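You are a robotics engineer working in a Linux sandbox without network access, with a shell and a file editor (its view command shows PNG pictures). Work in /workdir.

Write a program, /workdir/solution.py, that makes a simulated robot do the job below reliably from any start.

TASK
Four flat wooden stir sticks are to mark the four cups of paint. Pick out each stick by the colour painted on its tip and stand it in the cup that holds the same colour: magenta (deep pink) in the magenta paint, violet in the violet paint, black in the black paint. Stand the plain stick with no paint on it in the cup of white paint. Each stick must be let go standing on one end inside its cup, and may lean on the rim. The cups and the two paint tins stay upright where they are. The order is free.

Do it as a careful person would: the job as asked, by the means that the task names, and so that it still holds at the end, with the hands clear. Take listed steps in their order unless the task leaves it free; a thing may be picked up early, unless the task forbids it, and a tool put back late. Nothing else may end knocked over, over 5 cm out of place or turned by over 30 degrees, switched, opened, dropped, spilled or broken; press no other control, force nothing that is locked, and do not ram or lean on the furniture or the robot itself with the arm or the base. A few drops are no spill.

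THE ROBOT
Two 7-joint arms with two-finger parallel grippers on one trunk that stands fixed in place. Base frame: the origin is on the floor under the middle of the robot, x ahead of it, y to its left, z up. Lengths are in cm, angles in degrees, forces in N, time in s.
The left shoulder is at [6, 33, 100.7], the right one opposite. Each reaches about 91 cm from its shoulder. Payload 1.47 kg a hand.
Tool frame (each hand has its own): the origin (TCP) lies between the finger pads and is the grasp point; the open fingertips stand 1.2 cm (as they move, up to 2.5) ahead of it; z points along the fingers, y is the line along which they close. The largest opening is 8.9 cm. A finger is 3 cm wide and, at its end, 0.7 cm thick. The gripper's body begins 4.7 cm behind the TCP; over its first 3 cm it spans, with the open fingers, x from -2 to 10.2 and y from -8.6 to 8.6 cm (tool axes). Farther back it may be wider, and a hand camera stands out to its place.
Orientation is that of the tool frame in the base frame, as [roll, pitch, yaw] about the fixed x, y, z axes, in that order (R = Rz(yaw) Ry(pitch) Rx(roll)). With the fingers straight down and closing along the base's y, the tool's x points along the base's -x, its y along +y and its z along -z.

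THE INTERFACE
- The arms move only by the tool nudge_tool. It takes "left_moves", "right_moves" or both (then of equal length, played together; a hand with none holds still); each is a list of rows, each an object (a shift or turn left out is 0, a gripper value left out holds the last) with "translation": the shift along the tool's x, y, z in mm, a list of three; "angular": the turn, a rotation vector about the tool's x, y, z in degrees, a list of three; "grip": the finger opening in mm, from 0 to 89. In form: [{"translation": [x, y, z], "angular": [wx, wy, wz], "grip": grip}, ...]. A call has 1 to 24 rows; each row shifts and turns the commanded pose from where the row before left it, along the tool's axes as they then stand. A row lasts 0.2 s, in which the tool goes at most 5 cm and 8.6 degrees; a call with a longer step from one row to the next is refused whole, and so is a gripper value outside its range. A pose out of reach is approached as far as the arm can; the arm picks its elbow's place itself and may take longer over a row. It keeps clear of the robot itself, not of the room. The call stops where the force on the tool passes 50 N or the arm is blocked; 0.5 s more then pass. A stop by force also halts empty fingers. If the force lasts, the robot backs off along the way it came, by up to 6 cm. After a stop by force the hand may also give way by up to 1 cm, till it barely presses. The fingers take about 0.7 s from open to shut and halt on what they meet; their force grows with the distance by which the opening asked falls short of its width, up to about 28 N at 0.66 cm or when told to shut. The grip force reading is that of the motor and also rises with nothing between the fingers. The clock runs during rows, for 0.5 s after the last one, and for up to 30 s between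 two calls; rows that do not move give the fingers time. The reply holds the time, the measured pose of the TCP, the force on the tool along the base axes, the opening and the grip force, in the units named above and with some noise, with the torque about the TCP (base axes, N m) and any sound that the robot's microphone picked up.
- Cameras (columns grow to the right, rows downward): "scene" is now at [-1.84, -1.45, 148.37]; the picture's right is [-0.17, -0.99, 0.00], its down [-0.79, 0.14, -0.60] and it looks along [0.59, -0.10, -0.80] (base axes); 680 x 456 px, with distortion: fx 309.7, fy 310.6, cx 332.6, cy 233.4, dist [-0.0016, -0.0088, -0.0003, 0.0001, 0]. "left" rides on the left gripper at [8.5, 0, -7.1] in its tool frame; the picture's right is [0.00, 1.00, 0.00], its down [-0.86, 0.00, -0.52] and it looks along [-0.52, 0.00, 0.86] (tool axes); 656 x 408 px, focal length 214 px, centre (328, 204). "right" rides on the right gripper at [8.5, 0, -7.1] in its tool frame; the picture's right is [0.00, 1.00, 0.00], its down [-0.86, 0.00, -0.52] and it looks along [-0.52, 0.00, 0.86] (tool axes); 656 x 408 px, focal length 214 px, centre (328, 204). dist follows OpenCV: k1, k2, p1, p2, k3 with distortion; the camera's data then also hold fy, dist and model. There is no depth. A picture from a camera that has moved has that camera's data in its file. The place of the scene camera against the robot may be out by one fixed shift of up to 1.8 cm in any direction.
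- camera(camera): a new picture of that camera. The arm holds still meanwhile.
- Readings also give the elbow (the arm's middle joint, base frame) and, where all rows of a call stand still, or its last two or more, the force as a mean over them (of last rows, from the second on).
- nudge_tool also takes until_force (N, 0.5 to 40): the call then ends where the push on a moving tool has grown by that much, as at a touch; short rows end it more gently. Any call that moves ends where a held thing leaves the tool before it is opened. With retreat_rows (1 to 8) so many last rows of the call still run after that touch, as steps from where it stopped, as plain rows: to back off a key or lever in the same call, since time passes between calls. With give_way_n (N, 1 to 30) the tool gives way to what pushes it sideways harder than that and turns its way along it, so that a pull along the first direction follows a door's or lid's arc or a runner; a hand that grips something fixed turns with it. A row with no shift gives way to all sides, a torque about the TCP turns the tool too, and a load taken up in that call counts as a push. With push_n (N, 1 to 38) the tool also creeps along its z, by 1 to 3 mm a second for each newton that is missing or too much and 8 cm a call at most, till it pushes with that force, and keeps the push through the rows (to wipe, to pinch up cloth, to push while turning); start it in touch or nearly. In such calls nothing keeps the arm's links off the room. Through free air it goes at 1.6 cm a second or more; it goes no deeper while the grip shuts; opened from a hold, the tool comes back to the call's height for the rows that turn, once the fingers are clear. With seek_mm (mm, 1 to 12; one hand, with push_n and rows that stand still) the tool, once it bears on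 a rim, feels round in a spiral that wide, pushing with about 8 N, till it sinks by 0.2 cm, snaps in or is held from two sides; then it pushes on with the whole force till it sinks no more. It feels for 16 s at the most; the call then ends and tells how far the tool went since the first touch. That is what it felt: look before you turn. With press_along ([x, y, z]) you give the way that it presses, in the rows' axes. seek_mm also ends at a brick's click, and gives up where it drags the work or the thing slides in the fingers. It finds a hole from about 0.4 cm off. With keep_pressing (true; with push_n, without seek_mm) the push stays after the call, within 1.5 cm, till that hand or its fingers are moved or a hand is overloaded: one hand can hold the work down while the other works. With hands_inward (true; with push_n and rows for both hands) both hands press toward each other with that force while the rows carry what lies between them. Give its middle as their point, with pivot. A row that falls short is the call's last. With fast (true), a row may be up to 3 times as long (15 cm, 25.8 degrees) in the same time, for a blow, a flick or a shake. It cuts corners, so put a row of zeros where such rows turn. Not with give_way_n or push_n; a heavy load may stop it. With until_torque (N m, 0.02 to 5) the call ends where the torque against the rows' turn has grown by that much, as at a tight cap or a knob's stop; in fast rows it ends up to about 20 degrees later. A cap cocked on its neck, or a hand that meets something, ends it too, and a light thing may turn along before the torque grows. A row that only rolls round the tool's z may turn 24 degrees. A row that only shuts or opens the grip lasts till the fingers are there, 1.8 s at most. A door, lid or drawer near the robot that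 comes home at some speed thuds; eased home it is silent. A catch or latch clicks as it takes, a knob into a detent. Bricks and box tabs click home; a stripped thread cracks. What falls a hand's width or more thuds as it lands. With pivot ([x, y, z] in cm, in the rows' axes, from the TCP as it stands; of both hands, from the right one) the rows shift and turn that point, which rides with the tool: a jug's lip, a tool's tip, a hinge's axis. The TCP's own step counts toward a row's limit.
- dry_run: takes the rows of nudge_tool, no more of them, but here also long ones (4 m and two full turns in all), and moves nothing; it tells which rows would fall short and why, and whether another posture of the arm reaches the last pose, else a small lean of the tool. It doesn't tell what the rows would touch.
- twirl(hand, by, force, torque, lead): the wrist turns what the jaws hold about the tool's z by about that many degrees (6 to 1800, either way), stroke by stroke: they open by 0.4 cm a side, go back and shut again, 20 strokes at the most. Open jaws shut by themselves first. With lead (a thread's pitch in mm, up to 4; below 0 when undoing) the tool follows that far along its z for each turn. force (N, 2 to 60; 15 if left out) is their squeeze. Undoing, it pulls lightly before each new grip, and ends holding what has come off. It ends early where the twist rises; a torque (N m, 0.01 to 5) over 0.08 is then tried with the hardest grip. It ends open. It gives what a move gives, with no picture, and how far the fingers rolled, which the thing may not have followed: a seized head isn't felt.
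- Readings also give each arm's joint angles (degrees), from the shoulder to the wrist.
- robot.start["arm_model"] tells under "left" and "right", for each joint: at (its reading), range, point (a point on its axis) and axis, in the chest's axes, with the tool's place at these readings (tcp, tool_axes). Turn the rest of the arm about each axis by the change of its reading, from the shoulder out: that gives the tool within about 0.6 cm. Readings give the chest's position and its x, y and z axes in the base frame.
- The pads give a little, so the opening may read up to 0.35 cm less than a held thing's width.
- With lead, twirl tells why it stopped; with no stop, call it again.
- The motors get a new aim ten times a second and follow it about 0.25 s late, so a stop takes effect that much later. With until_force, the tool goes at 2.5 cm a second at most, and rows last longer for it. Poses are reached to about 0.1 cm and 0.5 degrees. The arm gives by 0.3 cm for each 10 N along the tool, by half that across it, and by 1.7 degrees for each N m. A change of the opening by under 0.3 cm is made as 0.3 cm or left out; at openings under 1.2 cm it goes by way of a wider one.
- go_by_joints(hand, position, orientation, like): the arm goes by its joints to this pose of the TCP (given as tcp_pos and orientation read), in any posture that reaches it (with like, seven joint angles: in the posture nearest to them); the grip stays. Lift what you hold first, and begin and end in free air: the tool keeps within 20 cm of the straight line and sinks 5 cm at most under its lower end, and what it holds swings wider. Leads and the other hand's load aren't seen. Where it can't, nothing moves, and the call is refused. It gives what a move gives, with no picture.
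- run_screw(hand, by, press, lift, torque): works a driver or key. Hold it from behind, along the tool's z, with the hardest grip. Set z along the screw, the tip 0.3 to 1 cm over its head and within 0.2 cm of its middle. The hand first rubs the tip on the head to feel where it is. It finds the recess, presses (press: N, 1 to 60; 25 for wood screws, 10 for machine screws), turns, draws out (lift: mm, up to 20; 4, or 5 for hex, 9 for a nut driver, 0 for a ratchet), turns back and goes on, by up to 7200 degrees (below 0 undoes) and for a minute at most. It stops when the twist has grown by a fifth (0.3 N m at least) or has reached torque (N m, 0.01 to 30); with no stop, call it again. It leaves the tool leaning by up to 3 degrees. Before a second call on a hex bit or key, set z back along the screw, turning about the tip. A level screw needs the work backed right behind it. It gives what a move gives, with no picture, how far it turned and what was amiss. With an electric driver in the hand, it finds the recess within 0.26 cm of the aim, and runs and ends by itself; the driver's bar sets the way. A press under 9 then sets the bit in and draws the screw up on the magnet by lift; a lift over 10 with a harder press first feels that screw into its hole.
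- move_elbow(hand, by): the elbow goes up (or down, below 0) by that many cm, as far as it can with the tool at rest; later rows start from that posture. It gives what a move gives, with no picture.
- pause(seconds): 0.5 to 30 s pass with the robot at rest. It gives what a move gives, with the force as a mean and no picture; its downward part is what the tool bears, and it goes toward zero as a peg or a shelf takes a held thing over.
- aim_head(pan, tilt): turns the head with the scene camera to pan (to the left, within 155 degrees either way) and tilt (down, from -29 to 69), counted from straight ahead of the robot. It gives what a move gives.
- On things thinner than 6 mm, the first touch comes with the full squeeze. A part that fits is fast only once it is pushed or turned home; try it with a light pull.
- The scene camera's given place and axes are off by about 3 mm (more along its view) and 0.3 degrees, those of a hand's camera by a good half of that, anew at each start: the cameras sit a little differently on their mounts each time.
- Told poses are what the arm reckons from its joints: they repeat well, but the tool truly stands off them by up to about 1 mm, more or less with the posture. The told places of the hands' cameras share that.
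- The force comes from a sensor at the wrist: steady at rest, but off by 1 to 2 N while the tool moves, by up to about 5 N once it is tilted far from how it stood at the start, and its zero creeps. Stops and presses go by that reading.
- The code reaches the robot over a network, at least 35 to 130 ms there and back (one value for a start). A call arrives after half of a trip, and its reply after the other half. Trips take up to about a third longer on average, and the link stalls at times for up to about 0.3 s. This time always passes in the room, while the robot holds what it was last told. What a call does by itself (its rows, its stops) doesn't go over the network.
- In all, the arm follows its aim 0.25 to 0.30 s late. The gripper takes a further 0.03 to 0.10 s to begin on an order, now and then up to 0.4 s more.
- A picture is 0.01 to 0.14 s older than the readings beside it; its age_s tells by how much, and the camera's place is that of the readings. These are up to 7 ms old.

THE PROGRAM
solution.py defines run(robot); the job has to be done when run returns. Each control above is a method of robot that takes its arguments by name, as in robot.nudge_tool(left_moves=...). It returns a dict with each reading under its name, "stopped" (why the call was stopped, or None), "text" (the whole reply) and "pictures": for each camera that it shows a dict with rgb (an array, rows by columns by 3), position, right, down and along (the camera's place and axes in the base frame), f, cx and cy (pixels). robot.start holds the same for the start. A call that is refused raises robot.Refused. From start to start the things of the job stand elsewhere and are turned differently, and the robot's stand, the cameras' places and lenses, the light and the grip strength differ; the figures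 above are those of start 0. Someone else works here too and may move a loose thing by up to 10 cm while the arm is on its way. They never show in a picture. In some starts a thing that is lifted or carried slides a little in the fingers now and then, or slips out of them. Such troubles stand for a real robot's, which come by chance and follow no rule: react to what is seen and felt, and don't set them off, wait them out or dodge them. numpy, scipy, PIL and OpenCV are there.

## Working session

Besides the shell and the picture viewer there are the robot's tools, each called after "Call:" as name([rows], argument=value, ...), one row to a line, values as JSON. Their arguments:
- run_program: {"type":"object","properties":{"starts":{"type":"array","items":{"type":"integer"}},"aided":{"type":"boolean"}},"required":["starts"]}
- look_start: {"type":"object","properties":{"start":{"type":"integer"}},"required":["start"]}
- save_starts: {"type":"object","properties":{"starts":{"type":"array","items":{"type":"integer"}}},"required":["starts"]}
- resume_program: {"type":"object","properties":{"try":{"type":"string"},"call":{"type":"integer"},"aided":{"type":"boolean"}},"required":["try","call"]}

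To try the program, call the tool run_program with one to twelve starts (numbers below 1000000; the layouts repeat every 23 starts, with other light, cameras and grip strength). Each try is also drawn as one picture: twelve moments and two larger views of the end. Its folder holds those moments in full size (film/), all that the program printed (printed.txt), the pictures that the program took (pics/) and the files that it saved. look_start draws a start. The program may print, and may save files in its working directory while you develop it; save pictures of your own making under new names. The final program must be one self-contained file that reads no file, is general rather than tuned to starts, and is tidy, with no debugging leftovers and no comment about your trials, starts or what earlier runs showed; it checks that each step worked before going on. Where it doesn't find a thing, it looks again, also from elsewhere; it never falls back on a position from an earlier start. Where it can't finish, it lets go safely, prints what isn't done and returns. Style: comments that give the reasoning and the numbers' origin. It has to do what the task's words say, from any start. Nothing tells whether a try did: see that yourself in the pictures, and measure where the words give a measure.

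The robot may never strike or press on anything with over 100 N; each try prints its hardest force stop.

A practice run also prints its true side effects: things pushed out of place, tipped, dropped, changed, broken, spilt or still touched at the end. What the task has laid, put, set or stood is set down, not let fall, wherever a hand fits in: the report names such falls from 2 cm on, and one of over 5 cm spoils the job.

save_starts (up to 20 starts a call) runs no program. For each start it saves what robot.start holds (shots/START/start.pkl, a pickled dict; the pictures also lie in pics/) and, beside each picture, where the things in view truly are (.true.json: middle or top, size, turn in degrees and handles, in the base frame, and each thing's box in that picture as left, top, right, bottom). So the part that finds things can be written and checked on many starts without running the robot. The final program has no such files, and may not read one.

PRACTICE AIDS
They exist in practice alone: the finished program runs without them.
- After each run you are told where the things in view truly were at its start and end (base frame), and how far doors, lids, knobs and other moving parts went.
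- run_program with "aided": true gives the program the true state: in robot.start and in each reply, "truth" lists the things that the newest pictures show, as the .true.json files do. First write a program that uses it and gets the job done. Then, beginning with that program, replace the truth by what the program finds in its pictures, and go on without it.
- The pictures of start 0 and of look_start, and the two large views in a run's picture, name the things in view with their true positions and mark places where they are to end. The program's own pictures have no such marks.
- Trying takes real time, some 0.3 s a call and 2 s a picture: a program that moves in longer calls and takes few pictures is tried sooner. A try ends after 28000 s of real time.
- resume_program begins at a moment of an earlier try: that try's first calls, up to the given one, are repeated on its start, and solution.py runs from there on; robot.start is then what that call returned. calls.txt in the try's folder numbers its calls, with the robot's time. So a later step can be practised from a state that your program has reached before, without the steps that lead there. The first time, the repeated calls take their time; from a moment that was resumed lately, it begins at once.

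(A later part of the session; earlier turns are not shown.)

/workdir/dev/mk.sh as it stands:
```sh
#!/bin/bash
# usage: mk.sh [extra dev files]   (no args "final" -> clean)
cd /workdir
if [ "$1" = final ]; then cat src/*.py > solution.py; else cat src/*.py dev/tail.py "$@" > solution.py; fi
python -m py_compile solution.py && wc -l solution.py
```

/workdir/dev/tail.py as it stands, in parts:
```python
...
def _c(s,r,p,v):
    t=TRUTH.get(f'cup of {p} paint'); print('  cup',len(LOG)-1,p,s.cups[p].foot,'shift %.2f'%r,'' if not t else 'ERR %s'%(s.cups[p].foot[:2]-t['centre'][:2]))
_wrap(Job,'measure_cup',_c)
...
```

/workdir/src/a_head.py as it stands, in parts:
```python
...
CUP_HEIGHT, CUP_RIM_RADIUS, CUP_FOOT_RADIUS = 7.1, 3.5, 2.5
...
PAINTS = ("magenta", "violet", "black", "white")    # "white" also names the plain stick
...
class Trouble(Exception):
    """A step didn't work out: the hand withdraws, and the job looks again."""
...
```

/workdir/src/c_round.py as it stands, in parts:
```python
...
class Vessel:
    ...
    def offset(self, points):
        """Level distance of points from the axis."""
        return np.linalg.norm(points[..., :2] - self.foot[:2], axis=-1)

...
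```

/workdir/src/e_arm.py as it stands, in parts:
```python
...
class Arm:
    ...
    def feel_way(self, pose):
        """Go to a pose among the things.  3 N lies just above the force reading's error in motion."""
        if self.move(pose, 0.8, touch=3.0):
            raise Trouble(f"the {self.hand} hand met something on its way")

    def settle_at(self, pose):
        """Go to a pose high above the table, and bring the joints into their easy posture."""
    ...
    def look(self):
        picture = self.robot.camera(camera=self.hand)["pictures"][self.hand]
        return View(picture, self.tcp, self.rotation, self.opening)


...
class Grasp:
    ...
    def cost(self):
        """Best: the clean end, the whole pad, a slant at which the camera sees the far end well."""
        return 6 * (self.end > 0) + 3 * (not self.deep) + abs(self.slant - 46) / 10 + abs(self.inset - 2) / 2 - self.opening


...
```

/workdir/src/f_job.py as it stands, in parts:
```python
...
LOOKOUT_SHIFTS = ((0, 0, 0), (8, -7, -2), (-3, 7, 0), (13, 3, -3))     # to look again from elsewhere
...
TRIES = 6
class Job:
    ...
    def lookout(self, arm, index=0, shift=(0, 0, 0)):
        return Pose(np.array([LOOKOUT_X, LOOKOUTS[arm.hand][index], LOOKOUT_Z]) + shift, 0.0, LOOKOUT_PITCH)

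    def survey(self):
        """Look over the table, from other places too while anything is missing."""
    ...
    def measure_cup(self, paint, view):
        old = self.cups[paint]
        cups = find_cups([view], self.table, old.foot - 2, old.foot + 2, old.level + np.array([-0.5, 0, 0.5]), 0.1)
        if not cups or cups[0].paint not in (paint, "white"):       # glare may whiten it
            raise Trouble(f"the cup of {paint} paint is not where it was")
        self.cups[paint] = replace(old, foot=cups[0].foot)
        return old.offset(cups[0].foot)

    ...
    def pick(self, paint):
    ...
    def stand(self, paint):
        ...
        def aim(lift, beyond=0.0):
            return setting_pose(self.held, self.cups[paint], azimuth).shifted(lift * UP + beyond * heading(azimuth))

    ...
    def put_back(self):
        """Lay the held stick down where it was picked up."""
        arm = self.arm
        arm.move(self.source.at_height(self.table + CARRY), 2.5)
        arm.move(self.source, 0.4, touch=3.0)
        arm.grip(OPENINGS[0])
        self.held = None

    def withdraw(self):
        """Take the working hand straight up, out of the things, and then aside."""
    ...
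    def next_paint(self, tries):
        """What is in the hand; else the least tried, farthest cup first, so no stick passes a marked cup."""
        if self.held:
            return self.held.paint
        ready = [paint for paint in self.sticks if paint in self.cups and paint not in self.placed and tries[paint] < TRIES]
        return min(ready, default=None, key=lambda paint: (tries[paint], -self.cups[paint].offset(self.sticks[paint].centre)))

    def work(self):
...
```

```bash
cd /workdir; cat src/d_stick.py src/e_arm.py
```

```text
# ---------------------------------------------------------------- sticks

@dataclass
class Stick:
    centre: np.ndarray
    along: np.ndarray               # toward the painted tip
    across: np.ndarray
    paint: str = None
    score: float = 0.0

    def at(self, length, width=0.0):
        """Points on the stick, counted from its middle."""
        return self.centre + np.multiply.outer(length, self.along) + np.multiply.outer(width, self.across)

    def distance(self, points):
        local = (points - self.centre) @ np.array([self.along, self.across, np.cross(self.along, self.across)]).T
        half = np.array([STICK_LENGTH, STICK_WIDTH, STICK_THICKNESS]) / 2
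        return np.linalg.norm(np.maximum(np.abs(local) - half, 0), axis=-1)

    def outline(self):
        return np.vstack([self.at(np.linspace(-0.5, 0.5, 38) * STICK_LENGTH, side * STICK_WIDTH / 2) for side in (-1, 0, 1)])

    def levelled(self):
        """One that slopes by under 6 degrees lies flat; the rest is measuring error."""
        if abs(self.along[2]) > 0.1:
            return self
        way = bearing(self.along)
        return replace(self, along=heading(way), across=heading(way + 90))

    def stands_in(self, cup):
        """Its lower end is on the cup's floor and its upper end stands out above the rim."""
        low, high = sorted(self.at(np.array([-0.5, 0.5]) * STICK_LENGTH), key=lambda end: end[2])
        return cup.offset(low) < cup.radius and low[2] < cup.foot[2] + 2 and high[2] > cup.foot[2] + cup.height + 2

    def moved(self, rotation, shift):
        return replace(self, centre=rotation @ self.centre + shift,
                       along=rotation @ self.along, across=rotation @ self.across)


def woodness(colour):
    """1 for pale yellow wood in light or shade, 0 for the table, metal, paint and brown."""
    light = colour[..., 0]
    red, yellow = (colour[..., k] / np.maximum(light, 0.1) for k in (1, 2))
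    return (np.clip((yellow - 0.1) / 0.2, 0, 1) * np.clip((0.7 - red) / 0.3, 0, 1)
            * np.clip((light - 0.12) / 0.15, 0, 1))


def hidden(view, points, vessels):
    """Whether points lie in a cup or behind a tin."""
    result = np.zeros(points.shape[:-1], bool)
    for vessel in vessels:
        depth = vessel.foot[2] + vessel.height - 0.7 - points[..., 2]
        if vessel.paint:
            result |= (depth > 0) & (vessel.offset(points) < vessel.radius)
        else:
            sight = view.origin - points
            nearest = ((vessel.foot - points) * sight)[..., :2].sum(-1) / ((sight[..., :2] ** 2).sum(-1) + 1e-6)
            share = np.clip(nearest, 0, np.maximum(depth / sight[..., 2], 0))
            result |= (depth > 0) & (vessel.offset(points + share[..., None] * sight) < vessel.radius)
    return result


def stick_score(views, vessels, centre, along, across, gap):
    """How well each of many poses (rows of the arrays) fits a stick in the views, 0 to 1.

    Pairs of probes straddle its outline, `gap` to either side.  A pair scores if the two
    differ and the inner one is wood; on the last 3 cm it may be any paint.
    """
    half = STICK_LENGTH / 2
    stations = np.array([-6.4, -4.9, -3.4, -1.9, -0.4, 1.1, 2.6, 3.8, 5.4, 6.4, -half, half])
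    bare = stations < half - 3.5
    weight = np.where(np.abs(stations) == half, 2.5, 1.0)       # the ends alone fix the lengthwise place
    side = np.abs(stations) < half
    # Probe order: station, side of the stick, inner or outer.
    lengths = stations[:, None, None] + (np.sign(stations) * ~side)[:, None, None] * [[-gap, gap], [-gap, gap]]
    widths = np.where(side[:, None], STICK_WIDTH / 2 + np.array([-gap, gap]), 0.15)[:, None] * [[-1], [1]]
    probes = (centre[:, None, None, None] + lengths[..., None] * along[:, None, None, None]
              + widths[..., None] * across[:, None, None, None]).astype(np.float32)
    total = seen = 0
    for view in views:
        colour, free = view.at(probes)
        inner, outer = colour[..., 0, :], colour[..., 1, :]
        contrast = np.linalg.norm(inner - outer, axis=-1)
        tip = inner[:, -3:-2].mean(2, keepdims=True)
        own = np.where(bare[:, None], woodness(inner), np.clip(1.5 - 4 * np.linalg.norm(inner - tip, axis=-1), 0, 1))
        visible = free.all((2, 3)) & ~hidden(view, probes[:, :, 0, 0], vessels)
        total = total + visible * (own * contrast / (contrast + 0.15)).min(2)
        seen = seen + visible
    # A geometric mean over the stations, so that a missing end or tip costs dearly.  A pose
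    # that is mostly out of sight must not win on the little that shows.
    weight = weight * np.minimum(seen / min(len(views), 2), 1)
    mean = np.exp((weight * np.log(total / np.maximum(seen, 1) + 0.05)).sum(1) / (weight.sum(1) + 1e-6))
    return mean * np.interp(weight.sum(1), [0, 6.5, 15], [0, 0.85, 1])


def fit_stick(views, vessels, stick, spread, pivot=0.0):
    """Improve a pose by rounds of random trials that close in on the best ones.

    spread: how far it may be off along, across and square to its face (cm), and in its
    swing and tilt (degrees) about the point `pivot` cm from its middle.
    """
    axes = np.array([stick.along, stick.across, np.cross(stick.along, stick.across)])

    def poses(trials):
        steps = trials * spread
        turn = (Rotation.from_rotvec(np.radians(steps[:, 3:4]) * axes[2])
                * Rotation.from_rotvec(np.radians(steps[:, 4:5]) * axes[1]))
        along = turn.apply(stick.along)
        return stick.at(pivot) + steps[:, :3] @ axes - pivot * along, along, turn.apply(stick.across)

    random = np.random.default_rng(0)
    mean, covariance = np.zeros(5), np.eye(5)
    for gap in (0.45, 0.45, 0.45, 0.35, 0.3, 0.25, 0.2, 0.2):
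        trials = random.multivariate_normal(mean, covariance, 600)
        score = stick_score(views, vessels, *poses(trials), gap) - 0.004 * (trials ** 2).sum(1)
        best = trials[np.argsort(-score)[:30]]
        mean, covariance = best.mean(0), 1.5 * np.cov(best.T) + 1e-5 * np.eye(5)
    pose = poses(mean[None])
    return Stick(*(part[0] for part in pose), stick.paint, stick_score(views, vessels, *pose, 0.4)[0])


def best_pose(views, vessels, centre, along):
    """The best of many poses in which the stick's width is level."""
    across = unit(np.cross(UP, along))
    best = np.argmax(stick_score(views, vessels, centre, along, across, 0.45))
    return Stick(centre[best], along[best], across[best])


def stick_in_cup(views, vessels, cup):
    """The best fit for a stick that stands in this cup and leans on its rim."""
    ways = np.array([heading(angle) for angle in range(0, 360, 5)])
    feet = cup.foot + CUP_FLOOR * UP + REST_FOOT * ways
    down = [np.sin(lean) * ways - np.cos(lean) * UP for lean in np.radians(REST_LEAN + np.array([-4, 0, 4]))]
    rough = best_pose(views, vessels, np.vstack([feet - STICK_LENGTH / 2 * d for d in down]), np.vstack(down))
    return fit_stick(views, vessels, rough, (0.4, 0.4, 0.4, 5, 3))


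def supported(centre, along, table, vessels):
    """Which poses bear on the table or a vessel on both sides of their middle, clear of the tins."""
    points = centre[:, None] + np.linspace(-0.5, 0.5, 15)[:, None] * STICK_LENGTH * along[:, None]
    slack = 0.9                         # twice the error of a height seen from the survey
    touch, sunk = points[..., 2] < table + slack, points[..., 2] < table - slack
    for vessel in vessels:
        gap = vessel.distance(points)
        touch |= gap < slack
        sunk |= (gap < -slack) & (vessel.paint is None)
    return touch[:, :8].any(1) & touch[:, 7:].any(1) & ~sunk.any(1)


def wooden_bars(view, z):
    """Strips of wood with none beside them, as (strength, point, direction) on a plane."""
    cell = 0.25
    grid = plane_grid(AREA_LOW, AREA_HIGH, z, cell)
    colour, free = view.at(grid)
    wood = woodness(colour) * free
    dx, dy = np.mgrid[-16:17, -16:17] * cell
    ways = [heading(angle) for angle in range(0, 180, 5)]
    scores = []
    for way in ways:
        length, width = dx * way[0] + dy * way[1], dy * way[0] - dx * way[1]
        strips = [np.float32((np.abs(length) < 3) * np.maximum(0, 0.7 - np.abs(width - at))) for at in (0, -1.7, 1.7)]
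        middle, *flanks = (cv2.filter2D(wood, -1, strip / strip.sum()) for strip in strips)
        scores.append(middle - 0.5 * sum(flanks) - 0.25 * np.maximum(*flanks))
    score, which = np.max(scores, 0), np.argmax(scores, 0)
    return [(score[index], grid[index], ways[which[index]]) for index in peaks(score, 14, 0.45)]


def stick_on_bar(views, table, vessels, view, point, way):
    """The best fit for a stick that shows as this bar in one of the views, if there is any.

    The bar fixes the plane through the lens that holds the stick.  All heights of its two
    ends are tried, both ways round, and each part of the wood as the bar's middle.
    """
    heights = table + np.arange(0.1, STICK_LENGTH - 1, TIN_HEIGHT / 14)     # meets the tins' lids too
    bare, tip, middle, sign = (part.ravel() for part in np.meshgrid(heights, heights, np.arange(-5, 5.1), (-1, 1)))
    sight, rise = point - view.origin, (tip - bare) / STICK_LENGTH
    upward = -unit(sight - (sight @ way) * way)
    climb = np.clip(rise / upward[2], -1, 1)
    along = np.outer(sign * np.sqrt(1 - climb ** 2), way) + np.outer(climb, upward)
    on_bar = view.origin + np.outer(((bare + tip) / 2 + middle * rise - view.origin[2]) / sight[2], sight)
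    centre = on_bar - middle[:, None] * along
    possible = supported(centre, along, table, vessels)
    if not possible.any():
        return None
    return fit_stick(views, vessels, best_pose(views, vessels, centre[possible], along[possible]), (0.7, 0.5, 0.5, 4, 3))


def find_sticks(views, table, vessels, known):
    """Sticks that stand, lie or lean anywhere in the views, apart from the known ones; best first."""
    found = list(known)

    def is_new(stick):
        return (stick is not None and stick.score > SURE
                and supported(stick.centre[None], stick.along[None], table, vessels)[0]
                and all(other.distance(stick.at(np.array([-4, 0, 4]))).max() > 0.8 for other in found))

    for cup in (vessel for vessel in vessels if vessel.paint):
        stick = stick_in_cup(views, vessels, cup)
        if is_new(stick):
            found.append(stick)         # its tip is under the paint, so its colour stays open
    bars = [(*bar, view) for view in views for bar in wooden_bars(view, table + TIN_HEIGHT / 2)]
    for _, point, way, view in sorted(bars, key=lambda bar: -bar[0])[:80]:
        ray = view.origin + np.outer(np.linspace(0.5, 1.5, 100), point - view.origin)
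        if all(stick.distance(ray).min() > 0.5 for stick in found):
            stick = stick_on_bar(views, table, vessels, view, point, way)
            if is_new(stick):
                found.append(replace(stick, paint=paint_at(views, stick.at(np.linspace(5.2, 6.9, 8)))))
    return sorted(found[len(known):], key=lambda stick: -stick.score)


# ---------------------------------------------------------------- the arms

@dataclass
class Pose:
    """A pose of the hand in which the fingers close along a level line."""
    tcp: np.ndarray
    azimuth: float                  # the way that the camera's side of the hand faces
    pitch: float                    # of the fingers below that way; 90 is straight down

    @property
    def rotation(self):
        cos, sin = np.cos(np.radians(self.pitch)), np.sin(np.radians(self.pitch))
        way = heading(self.azimuth)
        return np.column_stack([sin * way + cos * UP, heading(self.azimuth - 90), cos * way - sin * UP])

    def shifted(self, shift):
        return replace(self, tcp=self.tcp + shift)

    def at_height(self, z):
        return self.shifted((z - self.tcp[2]) * UP)


class Arm:
    # Elbow up and the last joint in the middle of its range, for a hand that faces ahead.
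    EASY_JOINTS = [10, -30, -5, 135, -5, 60, 5]

    def __init__(self, robot, hand):
        self.robot, self.hand, self.readings = robot, hand, robot.start
        self.side = 1 if hand == "left" else -1
        self.shoulder = (np.array(robot.start["chest position"])
                         + np.array(robot.start["arm_model"][hand]["point"][0]) @ np.array(robot.start["chest axes"]))

    @property
    def tcp(self):
        return np.array(self.readings[f"{self.hand}_tcp_pos"], float)

    @property
    def rotation(self):
        return Rotation.from_euler("xyz", self.readings[f"{self.hand}_orientation"], degrees=True).as_matrix()

    @property
    def opening(self):
        return self.readings[f"{self.hand}_width"]

    @property
    def pose(self):
        x, y, _ = self.rotation.T
        azimuth = bearing(y) + 90
        return Pose(self.tcp, azimuth, np.degrees(np.arctan2(x @ heading(azimuth), x[2])))

    def has_stick(self):
        return abs(self.opening - STICK_WIDTH) < 0.4       # the pads give by up to 0.35 cm

    def rows(self, poses, step, turn):
        """Rows that lead from where the hand is through these poses."""
        def unwound(pose):
            # The wrist's stop lies where the camera faces the shoulder: never turn through that.
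            outward = bearing(pose.tcp - self.shoulder)
            return np.array([*pose.tcp, outward + wrap(pose.azimuth - outward), pose.pitch])

        rows, tcp, rotation = [], self.tcp, self.rotation
        stops = [unwound(pose) for pose in (self.pose, *poses)]
        for start, end in zip(stops, stops[1:]):
            count = np.ceil(max(np.linalg.norm((end - start)[:3]) / step, np.linalg.norm((end - start)[3:]) / turn, 1))
            for values in np.linspace(start, end, int(count) + 1)[1:]:
                pose = Pose(values[:3], *values[3:])
                rows.append({"translation": (10 * (pose.tcp - tcp) @ rotation).tolist(),
                             "angular": Rotation.from_matrix(rotation.T @ pose.rotation).as_rotvec(degrees=True).tolist()})
                tcp, rotation = pose.tcp, pose.rotation
        return rows

    def reaches(self, *poses):
        for pose in poses:
            # By the arm's model the wrist lies 24.6 cm behind the TCP and 7.6 cm aside, and
            # gets 65 cm from the shoulder.  This spares the question for hopeless poses.
            x, y, z = (pose.tcp - self.shoulder) @ pose.rotation - (0, 0, 24.6)
            if np.hypot(np.hypot(x, y) - 7.6, z) > 64:
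                return False
        try:
            return "every row is in reach" in self.robot.dry_run(**{f"{self.hand}_moves": self.rows(poses, 15, 25)})["text"]
        except self.robot.Refused:
            return False

    def move(self, pose, step=3.5, touch=None):
        """Go straight to a pose, `step` cm a row.  With `touch` (N), stop at a touch and say so."""
        guard = {"until_force": touch} if touch else {}
        rows = self.rows([pose], step, 7.0)
        for first in range(0, len(rows), 24):
            self.readings = self.robot.nudge_tool(**{f"{self.hand}_moves": rows[first:first + 24]}, **guard)
            stopped = self.readings["stopped"]
            if stopped and touch and "as much as was asked" in stopped:
                return True
            if stopped:
                raise Trouble(stopped)
        if np.linalg.norm(self.tcp - pose.tcp) > 1.0:
            raise Trouble(f"the {self.hand} hand fell short of its aim")
        return False

    def feel_way(self, pose):
        """Go to a pose among the things.  3 N lies just above the force reading's error in motion."""
        if self.move(pose, 0.8, touch=3.0):
            raise Trouble(f"the {self.hand} hand met something on its way")

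    def settle_at(self, pose):
        """Go to a pose high above the table, and bring the joints into their easy posture."""
        orientation = Rotation.from_matrix(pose.rotation).as_euler("xyz", degrees=True)
        try:
            self.readings = self.robot.go_by_joints(hand=self.hand, position=pose.tcp.tolist(),
                                                    orientation=orientation.tolist(), like=self.EASY_JOINTS)
        except self.robot.Refused:
            self.move(pose)

    def grip(self, opening):
        self.readings = self.robot.nudge_tool(**{f"{self.hand}_moves": [{"grip": 10 * opening}]})

    def look(self):
        picture = self.robot.camera(camera=self.hand)["pictures"][self.hand]
        return View(picture, self.tcp, self.rotation, self.opening)


def clearance(pose, opening, table, things, lifts):
    """The least room round the hand at these heights over a pose.

    The bulkier a part, the less exact its box, so more room is asked for it.
    """
    boxes = gripper_boxes(opening)
    allowance = np.array([1.0, 1.0, 1.0, 1.0, 0.4, 0.4, 0.2, 0.2, 0.0, 0.0, 0.0, 0.0])
    points = np.vstack([thing.outline() for thing in things])
    points = points[np.linalg.norm(points - pose.tcp, axis=1) < 30]
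    lowest = np.array([(corners(box) @ pose.rotation[2]).min() for box in boxes])
    room = (pose.tcp[2] + min(lifts) + lowest - table - allowance).min()
    for lift in lifts:
        local = ((points - pose.tcp - lift * UP) @ pose.rotation)[:, None]
        gaps = np.linalg.norm(local - np.clip(local, boxes[:, 0], boxes[:, 1]), axis=2) - allowance
        room = gaps.min(initial=room)
    return room


@dataclass
class Grasp:
    """A pinch on a stick's edges, with one corner of the fingertips level with its underside."""
    end: int                        # -1 is the bare end, +1 the painted one
    slant: float                    # between the fingers and the stick
    inset: float                    # of that corner from the end
    deep: bool
    opening: float

    def pose(self, stick):
        # Where the end is free below, the upper corner goes to the stick and the whole pad holds
        # it.  Else the lower corner stands on what the stick lies on: a flat fingertip would ride
        # over the 2 mm edge.
        corner = np.array([FINGER_HALF if self.deep else -FINGER_HALF, 0, FINGER_TIP])
        forward = -self.end * stick.along
        pose = Pose(stick.at(self.end * (STICK_LENGTH / 2 - self.inset)) - STICK_THICKNESS / 2 * UP,
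                    bearing(forward), self.slant - np.degrees(np.arcsin(forward[2])))
        return pose.shifted(-pose.rotation @ corner)

    def held(self, stick):
        """The stick in tool axes, once it is in the fingers."""
        pose = self.pose(stick)
        return stick.moved(pose.rotation.T, -pose.tcp @ pose.rotation)

    @property
    def cost(self):
        """Best: the clean end, the whole pad, a slant at which the camera sees the far end well."""
        return 6 * (self.end > 0) + 3 * (not self.deep) + abs(self.slant - 46) / 10 + abs(self.inset - 2) / 2 - self.opening


# The sticks lie 2.2 cm apart: opened to 3.3 cm, a 0.7 cm finger goes down the middle of that gap.
OPENINGS = (3.3, 2.6)
GRASPS = [Grasp(end, slant, 1.8, True, opening) for end, slant, opening in product((-1, 1), (46, 50, 56), OPENINGS)]
GRASPS += [Grasp(end, slant, inset, False, opening)
           for end, slant, inset, opening in product((-1, 1), (50, 58, 66, 74), (2.0, 3.0, 4.0, 5.0), OPENINGS)]


def setting_pose(held, cup, azimuth):
    """The pose in which the held stick's free end stands on the cup's floor."""
    down = held.along * np.sign(held.along @ held.centre)
    pose = Pose(np.zeros(3), azimuth, np.degrees(np.arctan2(down[0], down[2])) + 90 - SET_LEAN)
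    foot = cup.foot + CUP_FLOOR * UP + SET_FOOT * heading(bearing(pose.rotation @ down))
    return pose.shifted(foot - pose.rotation @ (held.centre + STICK_LENGTH / 2 * down))
```

```bash
cd /workdir; cat src/f_job.py
```

```text
# ---------------------------------------------------------------- the job

# The hands look down from this far out from the robot's middle, two places each; at that
# height their pictures overlap and cover the whole area.
LOOKOUTS = {"left": (32.0, 8.0), "right": (-40.0, -15.0)}
LOOKOUT_X, LOOKOUT_Z, LOOKOUT_PITCH = 47.0, 112.0, 68.0
LOOKOUT_SHIFTS = ((0, 0, 0), (8, -7, -2), (-3, 7, 0), (13, 3, -3))     # to look again from elsewhere
# A held stick hangs up to 16 cm under the TCP, and tins and standing sticks are 12.2 cm tall.
CARRY = 29.5
# From this far beyond its place the camera sees the stick's tip beside the cup, not on paint
# of its own colour.
STAND_OFF = 4.5
TRIES = 6


class Job:
    def __init__(self, robot):
        self.robot = robot
        self.arms = [Arm(robot, "left"), Arm(robot, "right")]
        self.table, self.views = None, []
        self.tins, self.cups, self.sticks = [], {}, {}
        self.decoys = []            # other things that look like a stick
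        self.placed = set()         # paints whose stick was set down and seen to stand
        self.arm = None             # the arm at work
        self.held = None            # the stick in its hand, in tool axes
        self.source = None          # the pose in which it was picked up

    @property
    def vessels(self):
        return [*self.tins, *self.cups.values()]

    def things_but(self, paint):
        return [*self.vessels, *(stick for name, stick in self.sticks.items() if name != paint)]

    def missing(self):
        in_hand = self.held.paint if self.held else None
        return [paint for paint in PAINTS if paint not in self.sticks and paint != in_hand]

    # ------------------------------------------------------------ looking

    def lookout(self, arm, index=0, shift=(0, 0, 0)):
        return Pose(np.array([LOOKOUT_X, LOOKOUTS[arm.hand][index], LOOKOUT_Z]) + shift, 0.0, LOOKOUT_PITCH)

    def survey(self):
        """Look over the table, from other places too while anything is missing."""
        first = self.table is None
        for shift in LOOKOUT_SHIFTS:
            self.views = []
            for arm in self.arms:
                for index in (1, 0):
                    arm.move(self.lookout(arm, index, shift))
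                    self.views.append(arm.look())
            if first:
                self.table, self.tins, self.cups, self.sticks = table_height(self.views), [], {}, {}
            self.update_vessels()
            spare = self.update_sticks(first)
            if len(self.tins) == 2 and len(self.cups) == len(PAINTS) and not self.missing():
                break
        if first:
            self.decoys = spare

    def update_vessels(self):
        tins = find_tins(self.views, self.table)
        if len(tins) >= len(self.tins):
            self.tins = tins
        # A cup that has stayed is the same cup, even if a stick now hides much of its paint.
        cups = find_cups(self.views, self.table)
        stayed = {paint: replace(old, foot=cup.foot) for cup in cups for paint, old in self.cups.items()
                  if old.offset(cup.foot) < 1.5}
        others = {cup.paint: cup for cup in reversed(cups) if all(old.offset(cup.foot) > 6 for old in stayed.values())}
        self.cups = {**self.cups, **others, **stayed}

    def update_sticks(self, first):
        """Confirm the known sticks and search for the rest.  Returns the finds left over."""
        for paint, old in list(self.sticks.items()):
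            self.sticks[paint] = fit_stick(self.views, self.vessels, old, (0.4, 0.4, 0.4, 3, 3))
            if self.sticks[paint].score < SURE:
                del self.sticks[paint]
        finds = []
        if self.missing():
            finds = find_sticks(self.views, self.table, self.vessels, [*self.sticks.values(), *self.decoys])
        for rule in (lambda stick, paint: paint in self.placed and stick.stands_in(self.cups[paint]),
                     lambda stick, paint: stick.paint == paint,
                     # The one stick that went astray needs no readable tip.
                     lambda stick, paint: not first and len(self.missing()) == 1 and stick.paint in (None, "white")):
            for paint in self.missing():
                index = next((k for k, stick in enumerate(finds) if rule(stick, paint)), None)
                if index is not None:
                    self.sticks[paint] = replace(finds.pop(index), paint=paint)
        self.placed = {paint for paint in self.placed
                       if paint not in self.sticks or self.sticks[paint].stands_in(self.cups[paint])}
        return finds

    def measure_stick(self, paint, views):
        """Refit a stick before it is touched; the last view has to show it where it was."""
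        stick = self.sticks[paint].levelled()
        stick = fit_stick(views, self.vessels, stick, (0.4, 0.4, 0.4, 2, 2 if stick.along[2] else 0))
        if stick_score(views[-1:], self.vessels, stick.centre[None], stick.along[None], stick.across[None], 0.45)[0] < SURE:
            raise Trouble(f"the {paint} stick is not where it was")
        self.sticks[paint] = stick
        return stick

    def measure_held(self, view):
        """Refit the stick in the hand: it may have slid, or drooped about the pinch."""
        arm = self.arm
        stick = self.held.moved(arm.rotation, arm.tcp)
        pinch = (np.array([0, 0, FINGER_TIP]) - self.held.centre) @ self.held.along
        fit = fit_stick([view], [], stick, (0.6, 0.1, 0.2, 1, 3), pinch)
        if fit.score < 0.75:
            fit = max(fit, fit_stick([view], [], stick, (1.5, 0.15, 0.5, 2, 15), pinch), key=lambda one: one.score)
        if fit.score < SURE:
            raise Trouble("the stick in the hand can't be made out")
        self.held = fit.moved(arm.rotation.T, -arm.tcp @ arm.rotation)

    def measure_cup(self, paint, view):
        old = self.cups[paint]
        cups = find_cups([view], self.table, old.foot - 2, old.foot + 2, old.level + np.array([-0.5, 0, 0.5]), 0.1)
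        if not cups or cups[0].paint not in (paint, "white"):       # glare may whiten it
            raise Trouble(f"the cup of {paint} paint is not where it was")
        self.cups[paint] = replace(old, foot=cups[0].foot)
        return old.offset(cups[0].foot)

    # ------------------------------------------------------------ planning

    def setting_azimuth(self, arm, held):
        """Which way to lean the stick so that the hand has room and reach, or None."""
        cup, things = self.cups[held.paint], self.things_but(held.paint)
        options = []
        for azimuth in range(-160, 181, 20):
            pose = setting_pose(held, cup, azimuth)
            beyond = pose.shifted(STAND_OFF * heading(azimuth) + (CUP_HEIGHT + 1) * UP)
            stick = np.vstack([held.moved(one.rotation, one.tcp).outline() for one in (pose, beyond)])
            room = min(clearance(pose, OPENINGS[0], self.table, things, (0, 4, 8)),
                       clearance(beyond, STICK_WIDTH, self.table, things, (0, 4)),
                       *(thing.distance(stick).min() for thing in things if thing is not cup))
            if room > 0.3:
                # Facing ahead, the wrist is far from its stops and the sticks end side by side.
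                options.append((abs(azimuth) / 60 - min(room, 2.5), azimuth, pose, beyond))
        for _, azimuth, pose, beyond in sorted(options, key=lambda option: option[0]):
            if arm.reaches(beyond.at_height(self.table + CARRY), beyond, pose):
                return azimuth
        return None

    def choose_grasp(self, paint):
        """The arm and grasp with room round the fingers that can also set the stick in its cup."""
        stick, things = self.sticks[paint].levelled(), self.things_but(paint)
        options = []
        for grasp in GRASPS:
            pose = grasp.pose(stick)
            # The last 0.9 cm are left to the sense of touch, as the fingers may end on the support.
            room = clearance(pose, grasp.opening, self.table, things, (0.9, 2, 4, 7, 11, 16))
            if room > 0.4:
                for arm in self.arms:
                    stretch = max(np.linalg.norm(place - arm.shoulder) for place in (stick.centre, self.cups[paint].foot))
                    options.append((grasp.cost - min(room, 0.8) + stretch / 4, arm, grasp, pose))
        for _, arm, grasp, pose in sorted(options, key=lambda option: option[0]):
            if (arm.reaches(pose.at_height(self.table + CARRY), pose)
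                    and self.setting_azimuth(arm, grasp.held(stick)) is not None):
                return arm, grasp
        raise Trouble(f"no grasp on the {paint} stick has room and reach")

    # ------------------------------------------------------------ handling

    def pick(self, paint):
        arm, grasp = self.choose_grasp(paint)
        self.arm = arm
        arm.grip(grasp.opening)
        arm.move(grasp.pose(self.sticks[paint].levelled()).at_height(self.table + CARRY))
        above = arm.look()
        stick = self.measure_stick(paint, [*self.views, above])
        arm.feel_way(grasp.pose(stick).shifted(3 * UP))
        stick = self.measure_stick(paint, [above, arm.look()])

        pose = grasp.pose(stick)
        arm.feel_way(pose.shifted(1.0 * UP))
        if grasp.deep:
            arm.move(pose, 0.2, touch=3.0)          # a touch on the tin's edge is deep enough too
        else:
            arm.move(pose.shifted(-0.8 * UP), 0.05, touch=3.0)
        arm.grip(0)
        if not arm.has_stick():
            arm.grip(grasp.opening)
            raise Trouble(f"the fingers missed the {paint} stick")
        self.held, self.source = grasp.held(self.sticks.pop(paint)), arm.pose
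        arm.move(self.source.shifted(3 * UP), 1.0)
        arm.move(self.source.at_height(self.table + CARRY), 2.5)

    def stand(self, paint):
        arm = self.arm
        azimuth = self.setting_azimuth(arm, self.held)
        if azimuth is None:
            self.put_back()
            raise Trouble(f"the {arm.hand} hand can't get at the cup of {paint} paint")

        def aim(lift, beyond=0.0):
            return setting_pose(self.held, self.cups[paint], azimuth).shifted(lift * UP + beyond * heading(azimuth))

        def measure():
            view = arm.look()
            if not arm.has_stick():
                raise Trouble(f"the {paint} stick has slipped out")
            self.measure_held(view)
            self.measure_cup(paint, view)

        arm.move(aim(0, STAND_OFF).at_height(self.table + CARRY), 2.5)
        measure()
        arm.feel_way(aim(CUP_HEIGHT + 1, STAND_OFF))
        measure()
        arm.feel_way(aim(CUP_HEIGHT + 1))
        arm.feel_way(aim(1.2))
        # Half a millimetre a row keeps the reading steady enough to feel 1 N from the floor.
        arm.move(aim(-0.9), 0.05, touch=1.0)
        if self.measure_cup(paint, arm.look()) > 1.0:
            raise Trouble(f"the cup of {paint} paint has moved")

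        # Let go, and back off along the stick, which sinks away from the hand onto the rim.
        arm.grip(OPENINGS[0])
        self.held = None
        lean = np.radians(SET_LEAN)
        away = arm.pose.shifted(6 * np.cos(lean) * UP + (2 - 6 * np.sin(lean)) * heading(azimuth))
        arm.move(away, 1.5)
        arm.move(away.shifted(STAND_OFF * heading(azimuth)).at_height(self.table + CARRY))
        self.placed.add(paint)
        stick = stick_in_cup([arm.look()], self.vessels, self.cups[paint])
        if stick.score < SURE or not stick.stands_in(self.cups[paint]):
            raise Trouble(f"the {paint} stick isn't seen to stand in its cup")
        self.sticks[paint] = replace(stick, paint=paint)

    def put_back(self):
        """Lay the held stick down where it was picked up."""
        arm = self.arm
        arm.move(self.source.at_height(self.table + CARRY), 2.5)
        arm.move(self.source, 0.4, touch=3.0)
        arm.grip(OPENINGS[0])
        self.held = None

    def withdraw(self):
        """Take the working hand straight up, out of the things, and then aside."""
        arm = self.arm
        if arm is None:
            return
        try:
            arm.move(arm.pose.at_height(max(self.table + CARRY, arm.tcp[2])), 2.0)
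            arm.move(self.lookout(arm))
        except Trouble as trouble:
            print(f"While withdrawing: {trouble}.")
        arm.settle_at(self.lookout(arm))
        if not arm.has_stick():
            self.held = None
        if not self.held:
            arm.grip(FULLY_OPEN)
            self.arm = None

    def next_paint(self, tries):
        """What is in the hand; else the least tried, farthest cup first, so no stick passes a marked cup."""
        if self.held:
            return self.held.paint
        ready = [paint for paint in self.sticks if paint in self.cups and paint not in self.placed and tries[paint] < TRIES]
        return min(ready, default=None, key=lambda paint: (tries[paint], -self.cups[paint].offset(self.sticks[paint].centre)))

    def work(self):
        for arm in self.arms:
            arm.settle_at(self.lookout(arm))
        self.survey()
        tries = dict.fromkeys(PAINTS, 0)
        while paint := self.next_paint(tries):
            tries[paint] += 1
            troubled = False
            try:
                if tries[paint] > TRIES:
                    self.put_back()
                    raise Trouble(f"giving up the {paint} stick")
                if not self.held:
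                    self.pick(paint)
                self.stand(paint)
            except (Trouble, self.robot.Refused) as trouble:
                print(f"Looking again: {trouble}.")
                troubled = True
            self.withdraw()
            if troubled or not self.next_paint(tries):
                self.survey()


def run(robot):
    job = Job(robot)
    job.work()
    undone = [paint for paint in PAINTS if paint not in job.placed or paint not in job.sticks]
    print(f"Not done: no stick stands in the {', '.join(undone)} paint." if undone else "All four sticks stand in their cups.")
```

```bash
cd /workdir; ls runs/009_start0 runs/009_start0/film | head -60; nproc; cat dev/lib.py; cat dev/show.py
```

```text
runs/009_start0:
calls.txt
film
film.png
log.pkl
pics
printed.txt
solution.py

runs/009_start0/film:
00_0s.png
01_24s.png
02_39s.png
03_58s.png
04_70s.png
05_93s.png
06_105s.png
07_127s.png
08_143s.png
09_170s.png
10_192s.png
11_226s.png
2
import numpy as np, pickle, json, cv2
from scipy.spatial.transform import Rotation as Rot
def load(s): return pickle.load(open(f'/workdir/shots/{s}/start.pkl','rb'))
def truth(s):
    seen={}
    for c in ['scene','left','right']:
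        for t in json.load(open(f'/workdir/shots/{s}/pics/000_{c}.true.json'))['things']: seen[t['name']]=t
    return seen
def ray(p,u,v):
    x=(u-p['cx'])/p['f']; y=(v-p['cy'])/p.get('fy',p['f'])
    return np.array(p['along'])+x*np.array(p['right'])+y*np.array(p['down'])
def onplane(p,u,v,z):
    r=ray(p,u,v); o=np.array(p['position']); return o+r*(z-o[2])/r[2]
def fk(m,q,chest=np.array([0,0,100.7])):
    R=np.eye(3); t=np.zeros(3); pts=[]
    for a,p,q0,qq in zip(m['axis'],m['point'],m['at'],q):
        a=np.array(a); a=a/np.linalg.norm(a); p=np.array(p)
        pts.append(R@p+t+chest)
        r=Rot.from_rotvec(a*np.radians(qq-q0)).as_matrix()
        t=t+R@(p-r@p); R=R@r
    return R@np.array(m['tcp'])+t+chest, R@np.array(m['tool_axes']).T, pts
def proj(p,X):
    d=np.asarray(X,float)-np.array(p['position']); z=d@np.array(p['along'])
    return np.stack([p['cx']+p['f']*(d@np.array(p['right']))/z,p['cy']+p.get('fy',p['f'])*(d@np.array(p['down']))/z],-1)
def logs(pat):
    import glob
    for f in sorted(glob.glob(f'/workdir/runs/{pat}/log.pkl')):
        yield f.split('/')[-2],pickle.load(open(f,'rb'))
def build(*parts):
    import glob,types,sys
    src=''.join(open(f).read() for f in sorted(glob.glob('/workdir/src/*.py')) if not parts or f.split('/')[-1][0] in parts)
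    open('/workdir/dev/built.py','w').write(src)
    m=types.ModuleType('sol'); sys.modules['sol']=m; exec(compile(src,'/workdir/dev/built.py','exec'),m.__dict__); return m
def mkview(S,l):
    h=l['cam']; r=l['read']
    return S.View(l['pic'],np.array(r[h+'_tcp_pos']),Rot.from_euler('xyz',r[h+'_orientation'],degrees=True).as_matrix(),r[h+'_width'])
def tr(ls):
    T={}
    for l in ls:
        for t in l['truth'] or []: T[t['name']]=t
    return T
NAME={'magenta':'magenta-tipped stir stick','violet':'violet-tipped stir stick','black':'black-tipped stir stick','white':'spare stir stick'}
np.set_printoptions(precision=2,suppress=True,linewidth=200)
def sdesc(s): return '%-7s sc %.2f c %s yaw %.1f rise %.1f'%(s.paint,s.score,s.centre,np.degrees(np.arctan2(s.along[1],s.along[0])),np.degrees(np.arcsin(s.along[2])))
import pickle,cv2,numpy as np,sys
run=sys.argv[1]; idx=eval(sys.argv[2]); cols=int(sys.argv[3]); sc=float(sys.argv[4]) if len(sys.argv)>4 else 1
L=pickle.load(open(f'/workdir/runs/{run}/log.pkl','rb'))
ims=[]
for i in idx:
    l=L[i]; im=np.zeros((456 if any(L[j]['cam']=='scene' for j in idx) else 408,680,3),np.uint8); r=l['pic']['rgb'][:,:,::-1]; im[:r.shape[0],:r.shape[1]]=r
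    im=cv2.resize(im,None,fx=sc,fy=sc,interpolation=cv2.INTER_AREA)
    cv2.putText(im,f"{i} {l['cam']} {l['tag']}",(2,14),0,0.5,(0,255,255),1); ims.append(im)
while len(ims)%cols: ims.append(np.zeros_like(ims[0]))
cv2.imwrite('/workdir/dev/m1.png',np.vstack([np.hstack(ims[k:k+cols]) for k in range(0,len(ims),cols)]))
print(' '.join(f"{i}:{l['cam'][0]}-{l['tag']}" for i,l in enumerate(L)))
```

View /workdir/runs/009_start0/film.png

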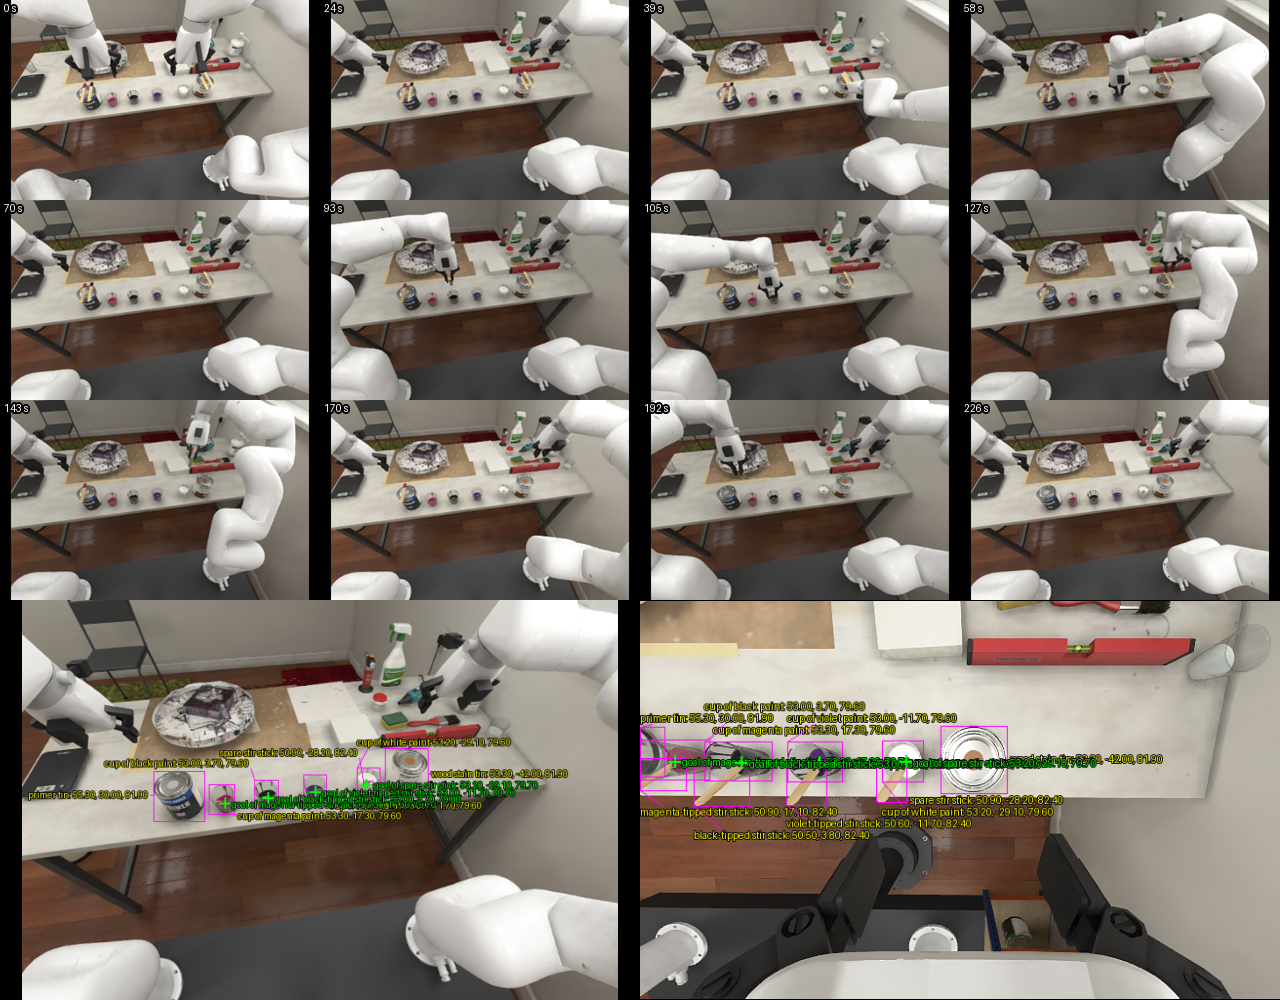

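```bash
cd /workdir; python - <<'E'
import re
p='src/e_arm.py'; s=open(p).read()
old=s[s.index("    @property\n    def cost(self):"):s.index("# The sticks lie 2.2 cm apart")]
new='''    def cost(self, stick):
        """Best: a clean end, the whole pad, a slant at which the camera sees the far end well."""
        on_paint = self.end > 0 and stick.paint != "white"
        return 6 * on_paint + 3 * (not self.deep) + abs(self.slant - 46) / 10 + abs(self.inset - 2) / 2 - self.opening


'''
s=s.replace(old,new); open(p,'w').write(s)
p='src/f_job.py'; s=open(p).read()
s=s.replace("grasp.cost - min","grasp.cost(stick) - min")
s=s.replace('''        arm.feel_way(aim(CUP_HEIGHT + 1))
        arm.feel_way(aim(1.2))
''','''        arm.feel_way(aim(CUP_HEIGHT + 1))
        self.check_cup(paint)
        arm.feel_way(aim(1.2))
''')
s=s.replace('''        if self.measure_cup(paint, arm.look()) > 1.0:
            raise Trouble(f"the cup of {paint} paint has moved")
''','''        self.check_cup(paint)
''')
s=s.replace('''        self.cups[paint] = replace(old, foot=cups[0].foot)
        return old.offset(cups[0].foot)
''','''        self.cups[paint] = replace(old, foot=cups[0].foot)

    def check_cup(self, paint):
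        """The cup has to be where the stick was aimed, within the room left for the stick's foot."""
        aimed_at = self.cups[paint]
        self.measure_cup(paint, self.arm.look())
        if aimed_at.offset(self.cups[paint].foot) > 0.8:
            raise Trouble(f"the cup of {paint} paint has moved")
''')
old=s[s.index("    def work(self):"):]
new='''    def work(self):
        """Stick after stick.  After any trouble, and at the end, the whole table is looked over."""
        tries, in_doubt = dict.fromkeys(PAINTS, 0), True
        for _ in range((TRIES + 1) * len(PAINTS)):
            try:
                self.withdraw()
                if in_doubt or not self.next_paint(tries):
                    self.survey()
                paint = self.next_paint(tries)
                if paint is None:
                    return
                tries[paint] += 1
                if tries[paint] > TRIES:
                    self.put_back()
                    raise Trouble(f"the {paint} stick was laid back")
                if not self.held:
                    self.pick(paint)
                self.stand(paint)
                in_doubt = False
            except (Trouble, self.robot.Refused) as trouble:
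                print(f"Looking again: {trouble}.")
                in_doubt = True

    def finish(self):
        """Leave nothing in the hand, and the hand clear."""
        for step in (self.put_back, self.withdraw):
            try:
                step()
            except (Trouble, self.robot.Refused) as trouble:
                print(f"While finishing: {trouble}.")


def run(robot):
    job = Job(robot)
    job.work()
    job.finish()
    undone = [paint for paint in PAINTS if paint not in job.placed or paint not in job.sticks]
    if undone:
        print(f"Not done: no stick was seen to stand in the {' or the '.join(undone)} paint.")
    else:
        print("All four sticks stand in their cups.")
'''
s=s.replace(old,new)
s=s.replace('''        """Lay the held stick down where it was picked up."""
        arm = self.arm
''','''        """Lay the held stick down where it was picked up."""
        if not self.held:
            return
        arm = self.arm
''')
s=s.replace('''        first = self.table is None
        for shift in LOOKOUT_SHIFTS:
''','''        first = self.table is None
        if first:
            for arm in self.arms:
                arm.settle_at(self.lookout(arm))
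        for shift in LOOKOUT_SHIFTS:
''')
open(p,'w').write(s)
p='dev/tail.py'; s=open(p).read()
s=s.replace("'shift %.2f'%r,","")
open(p,'w').write(s)
E
dev/mk.sh
```

```text
1029 solution.py
```

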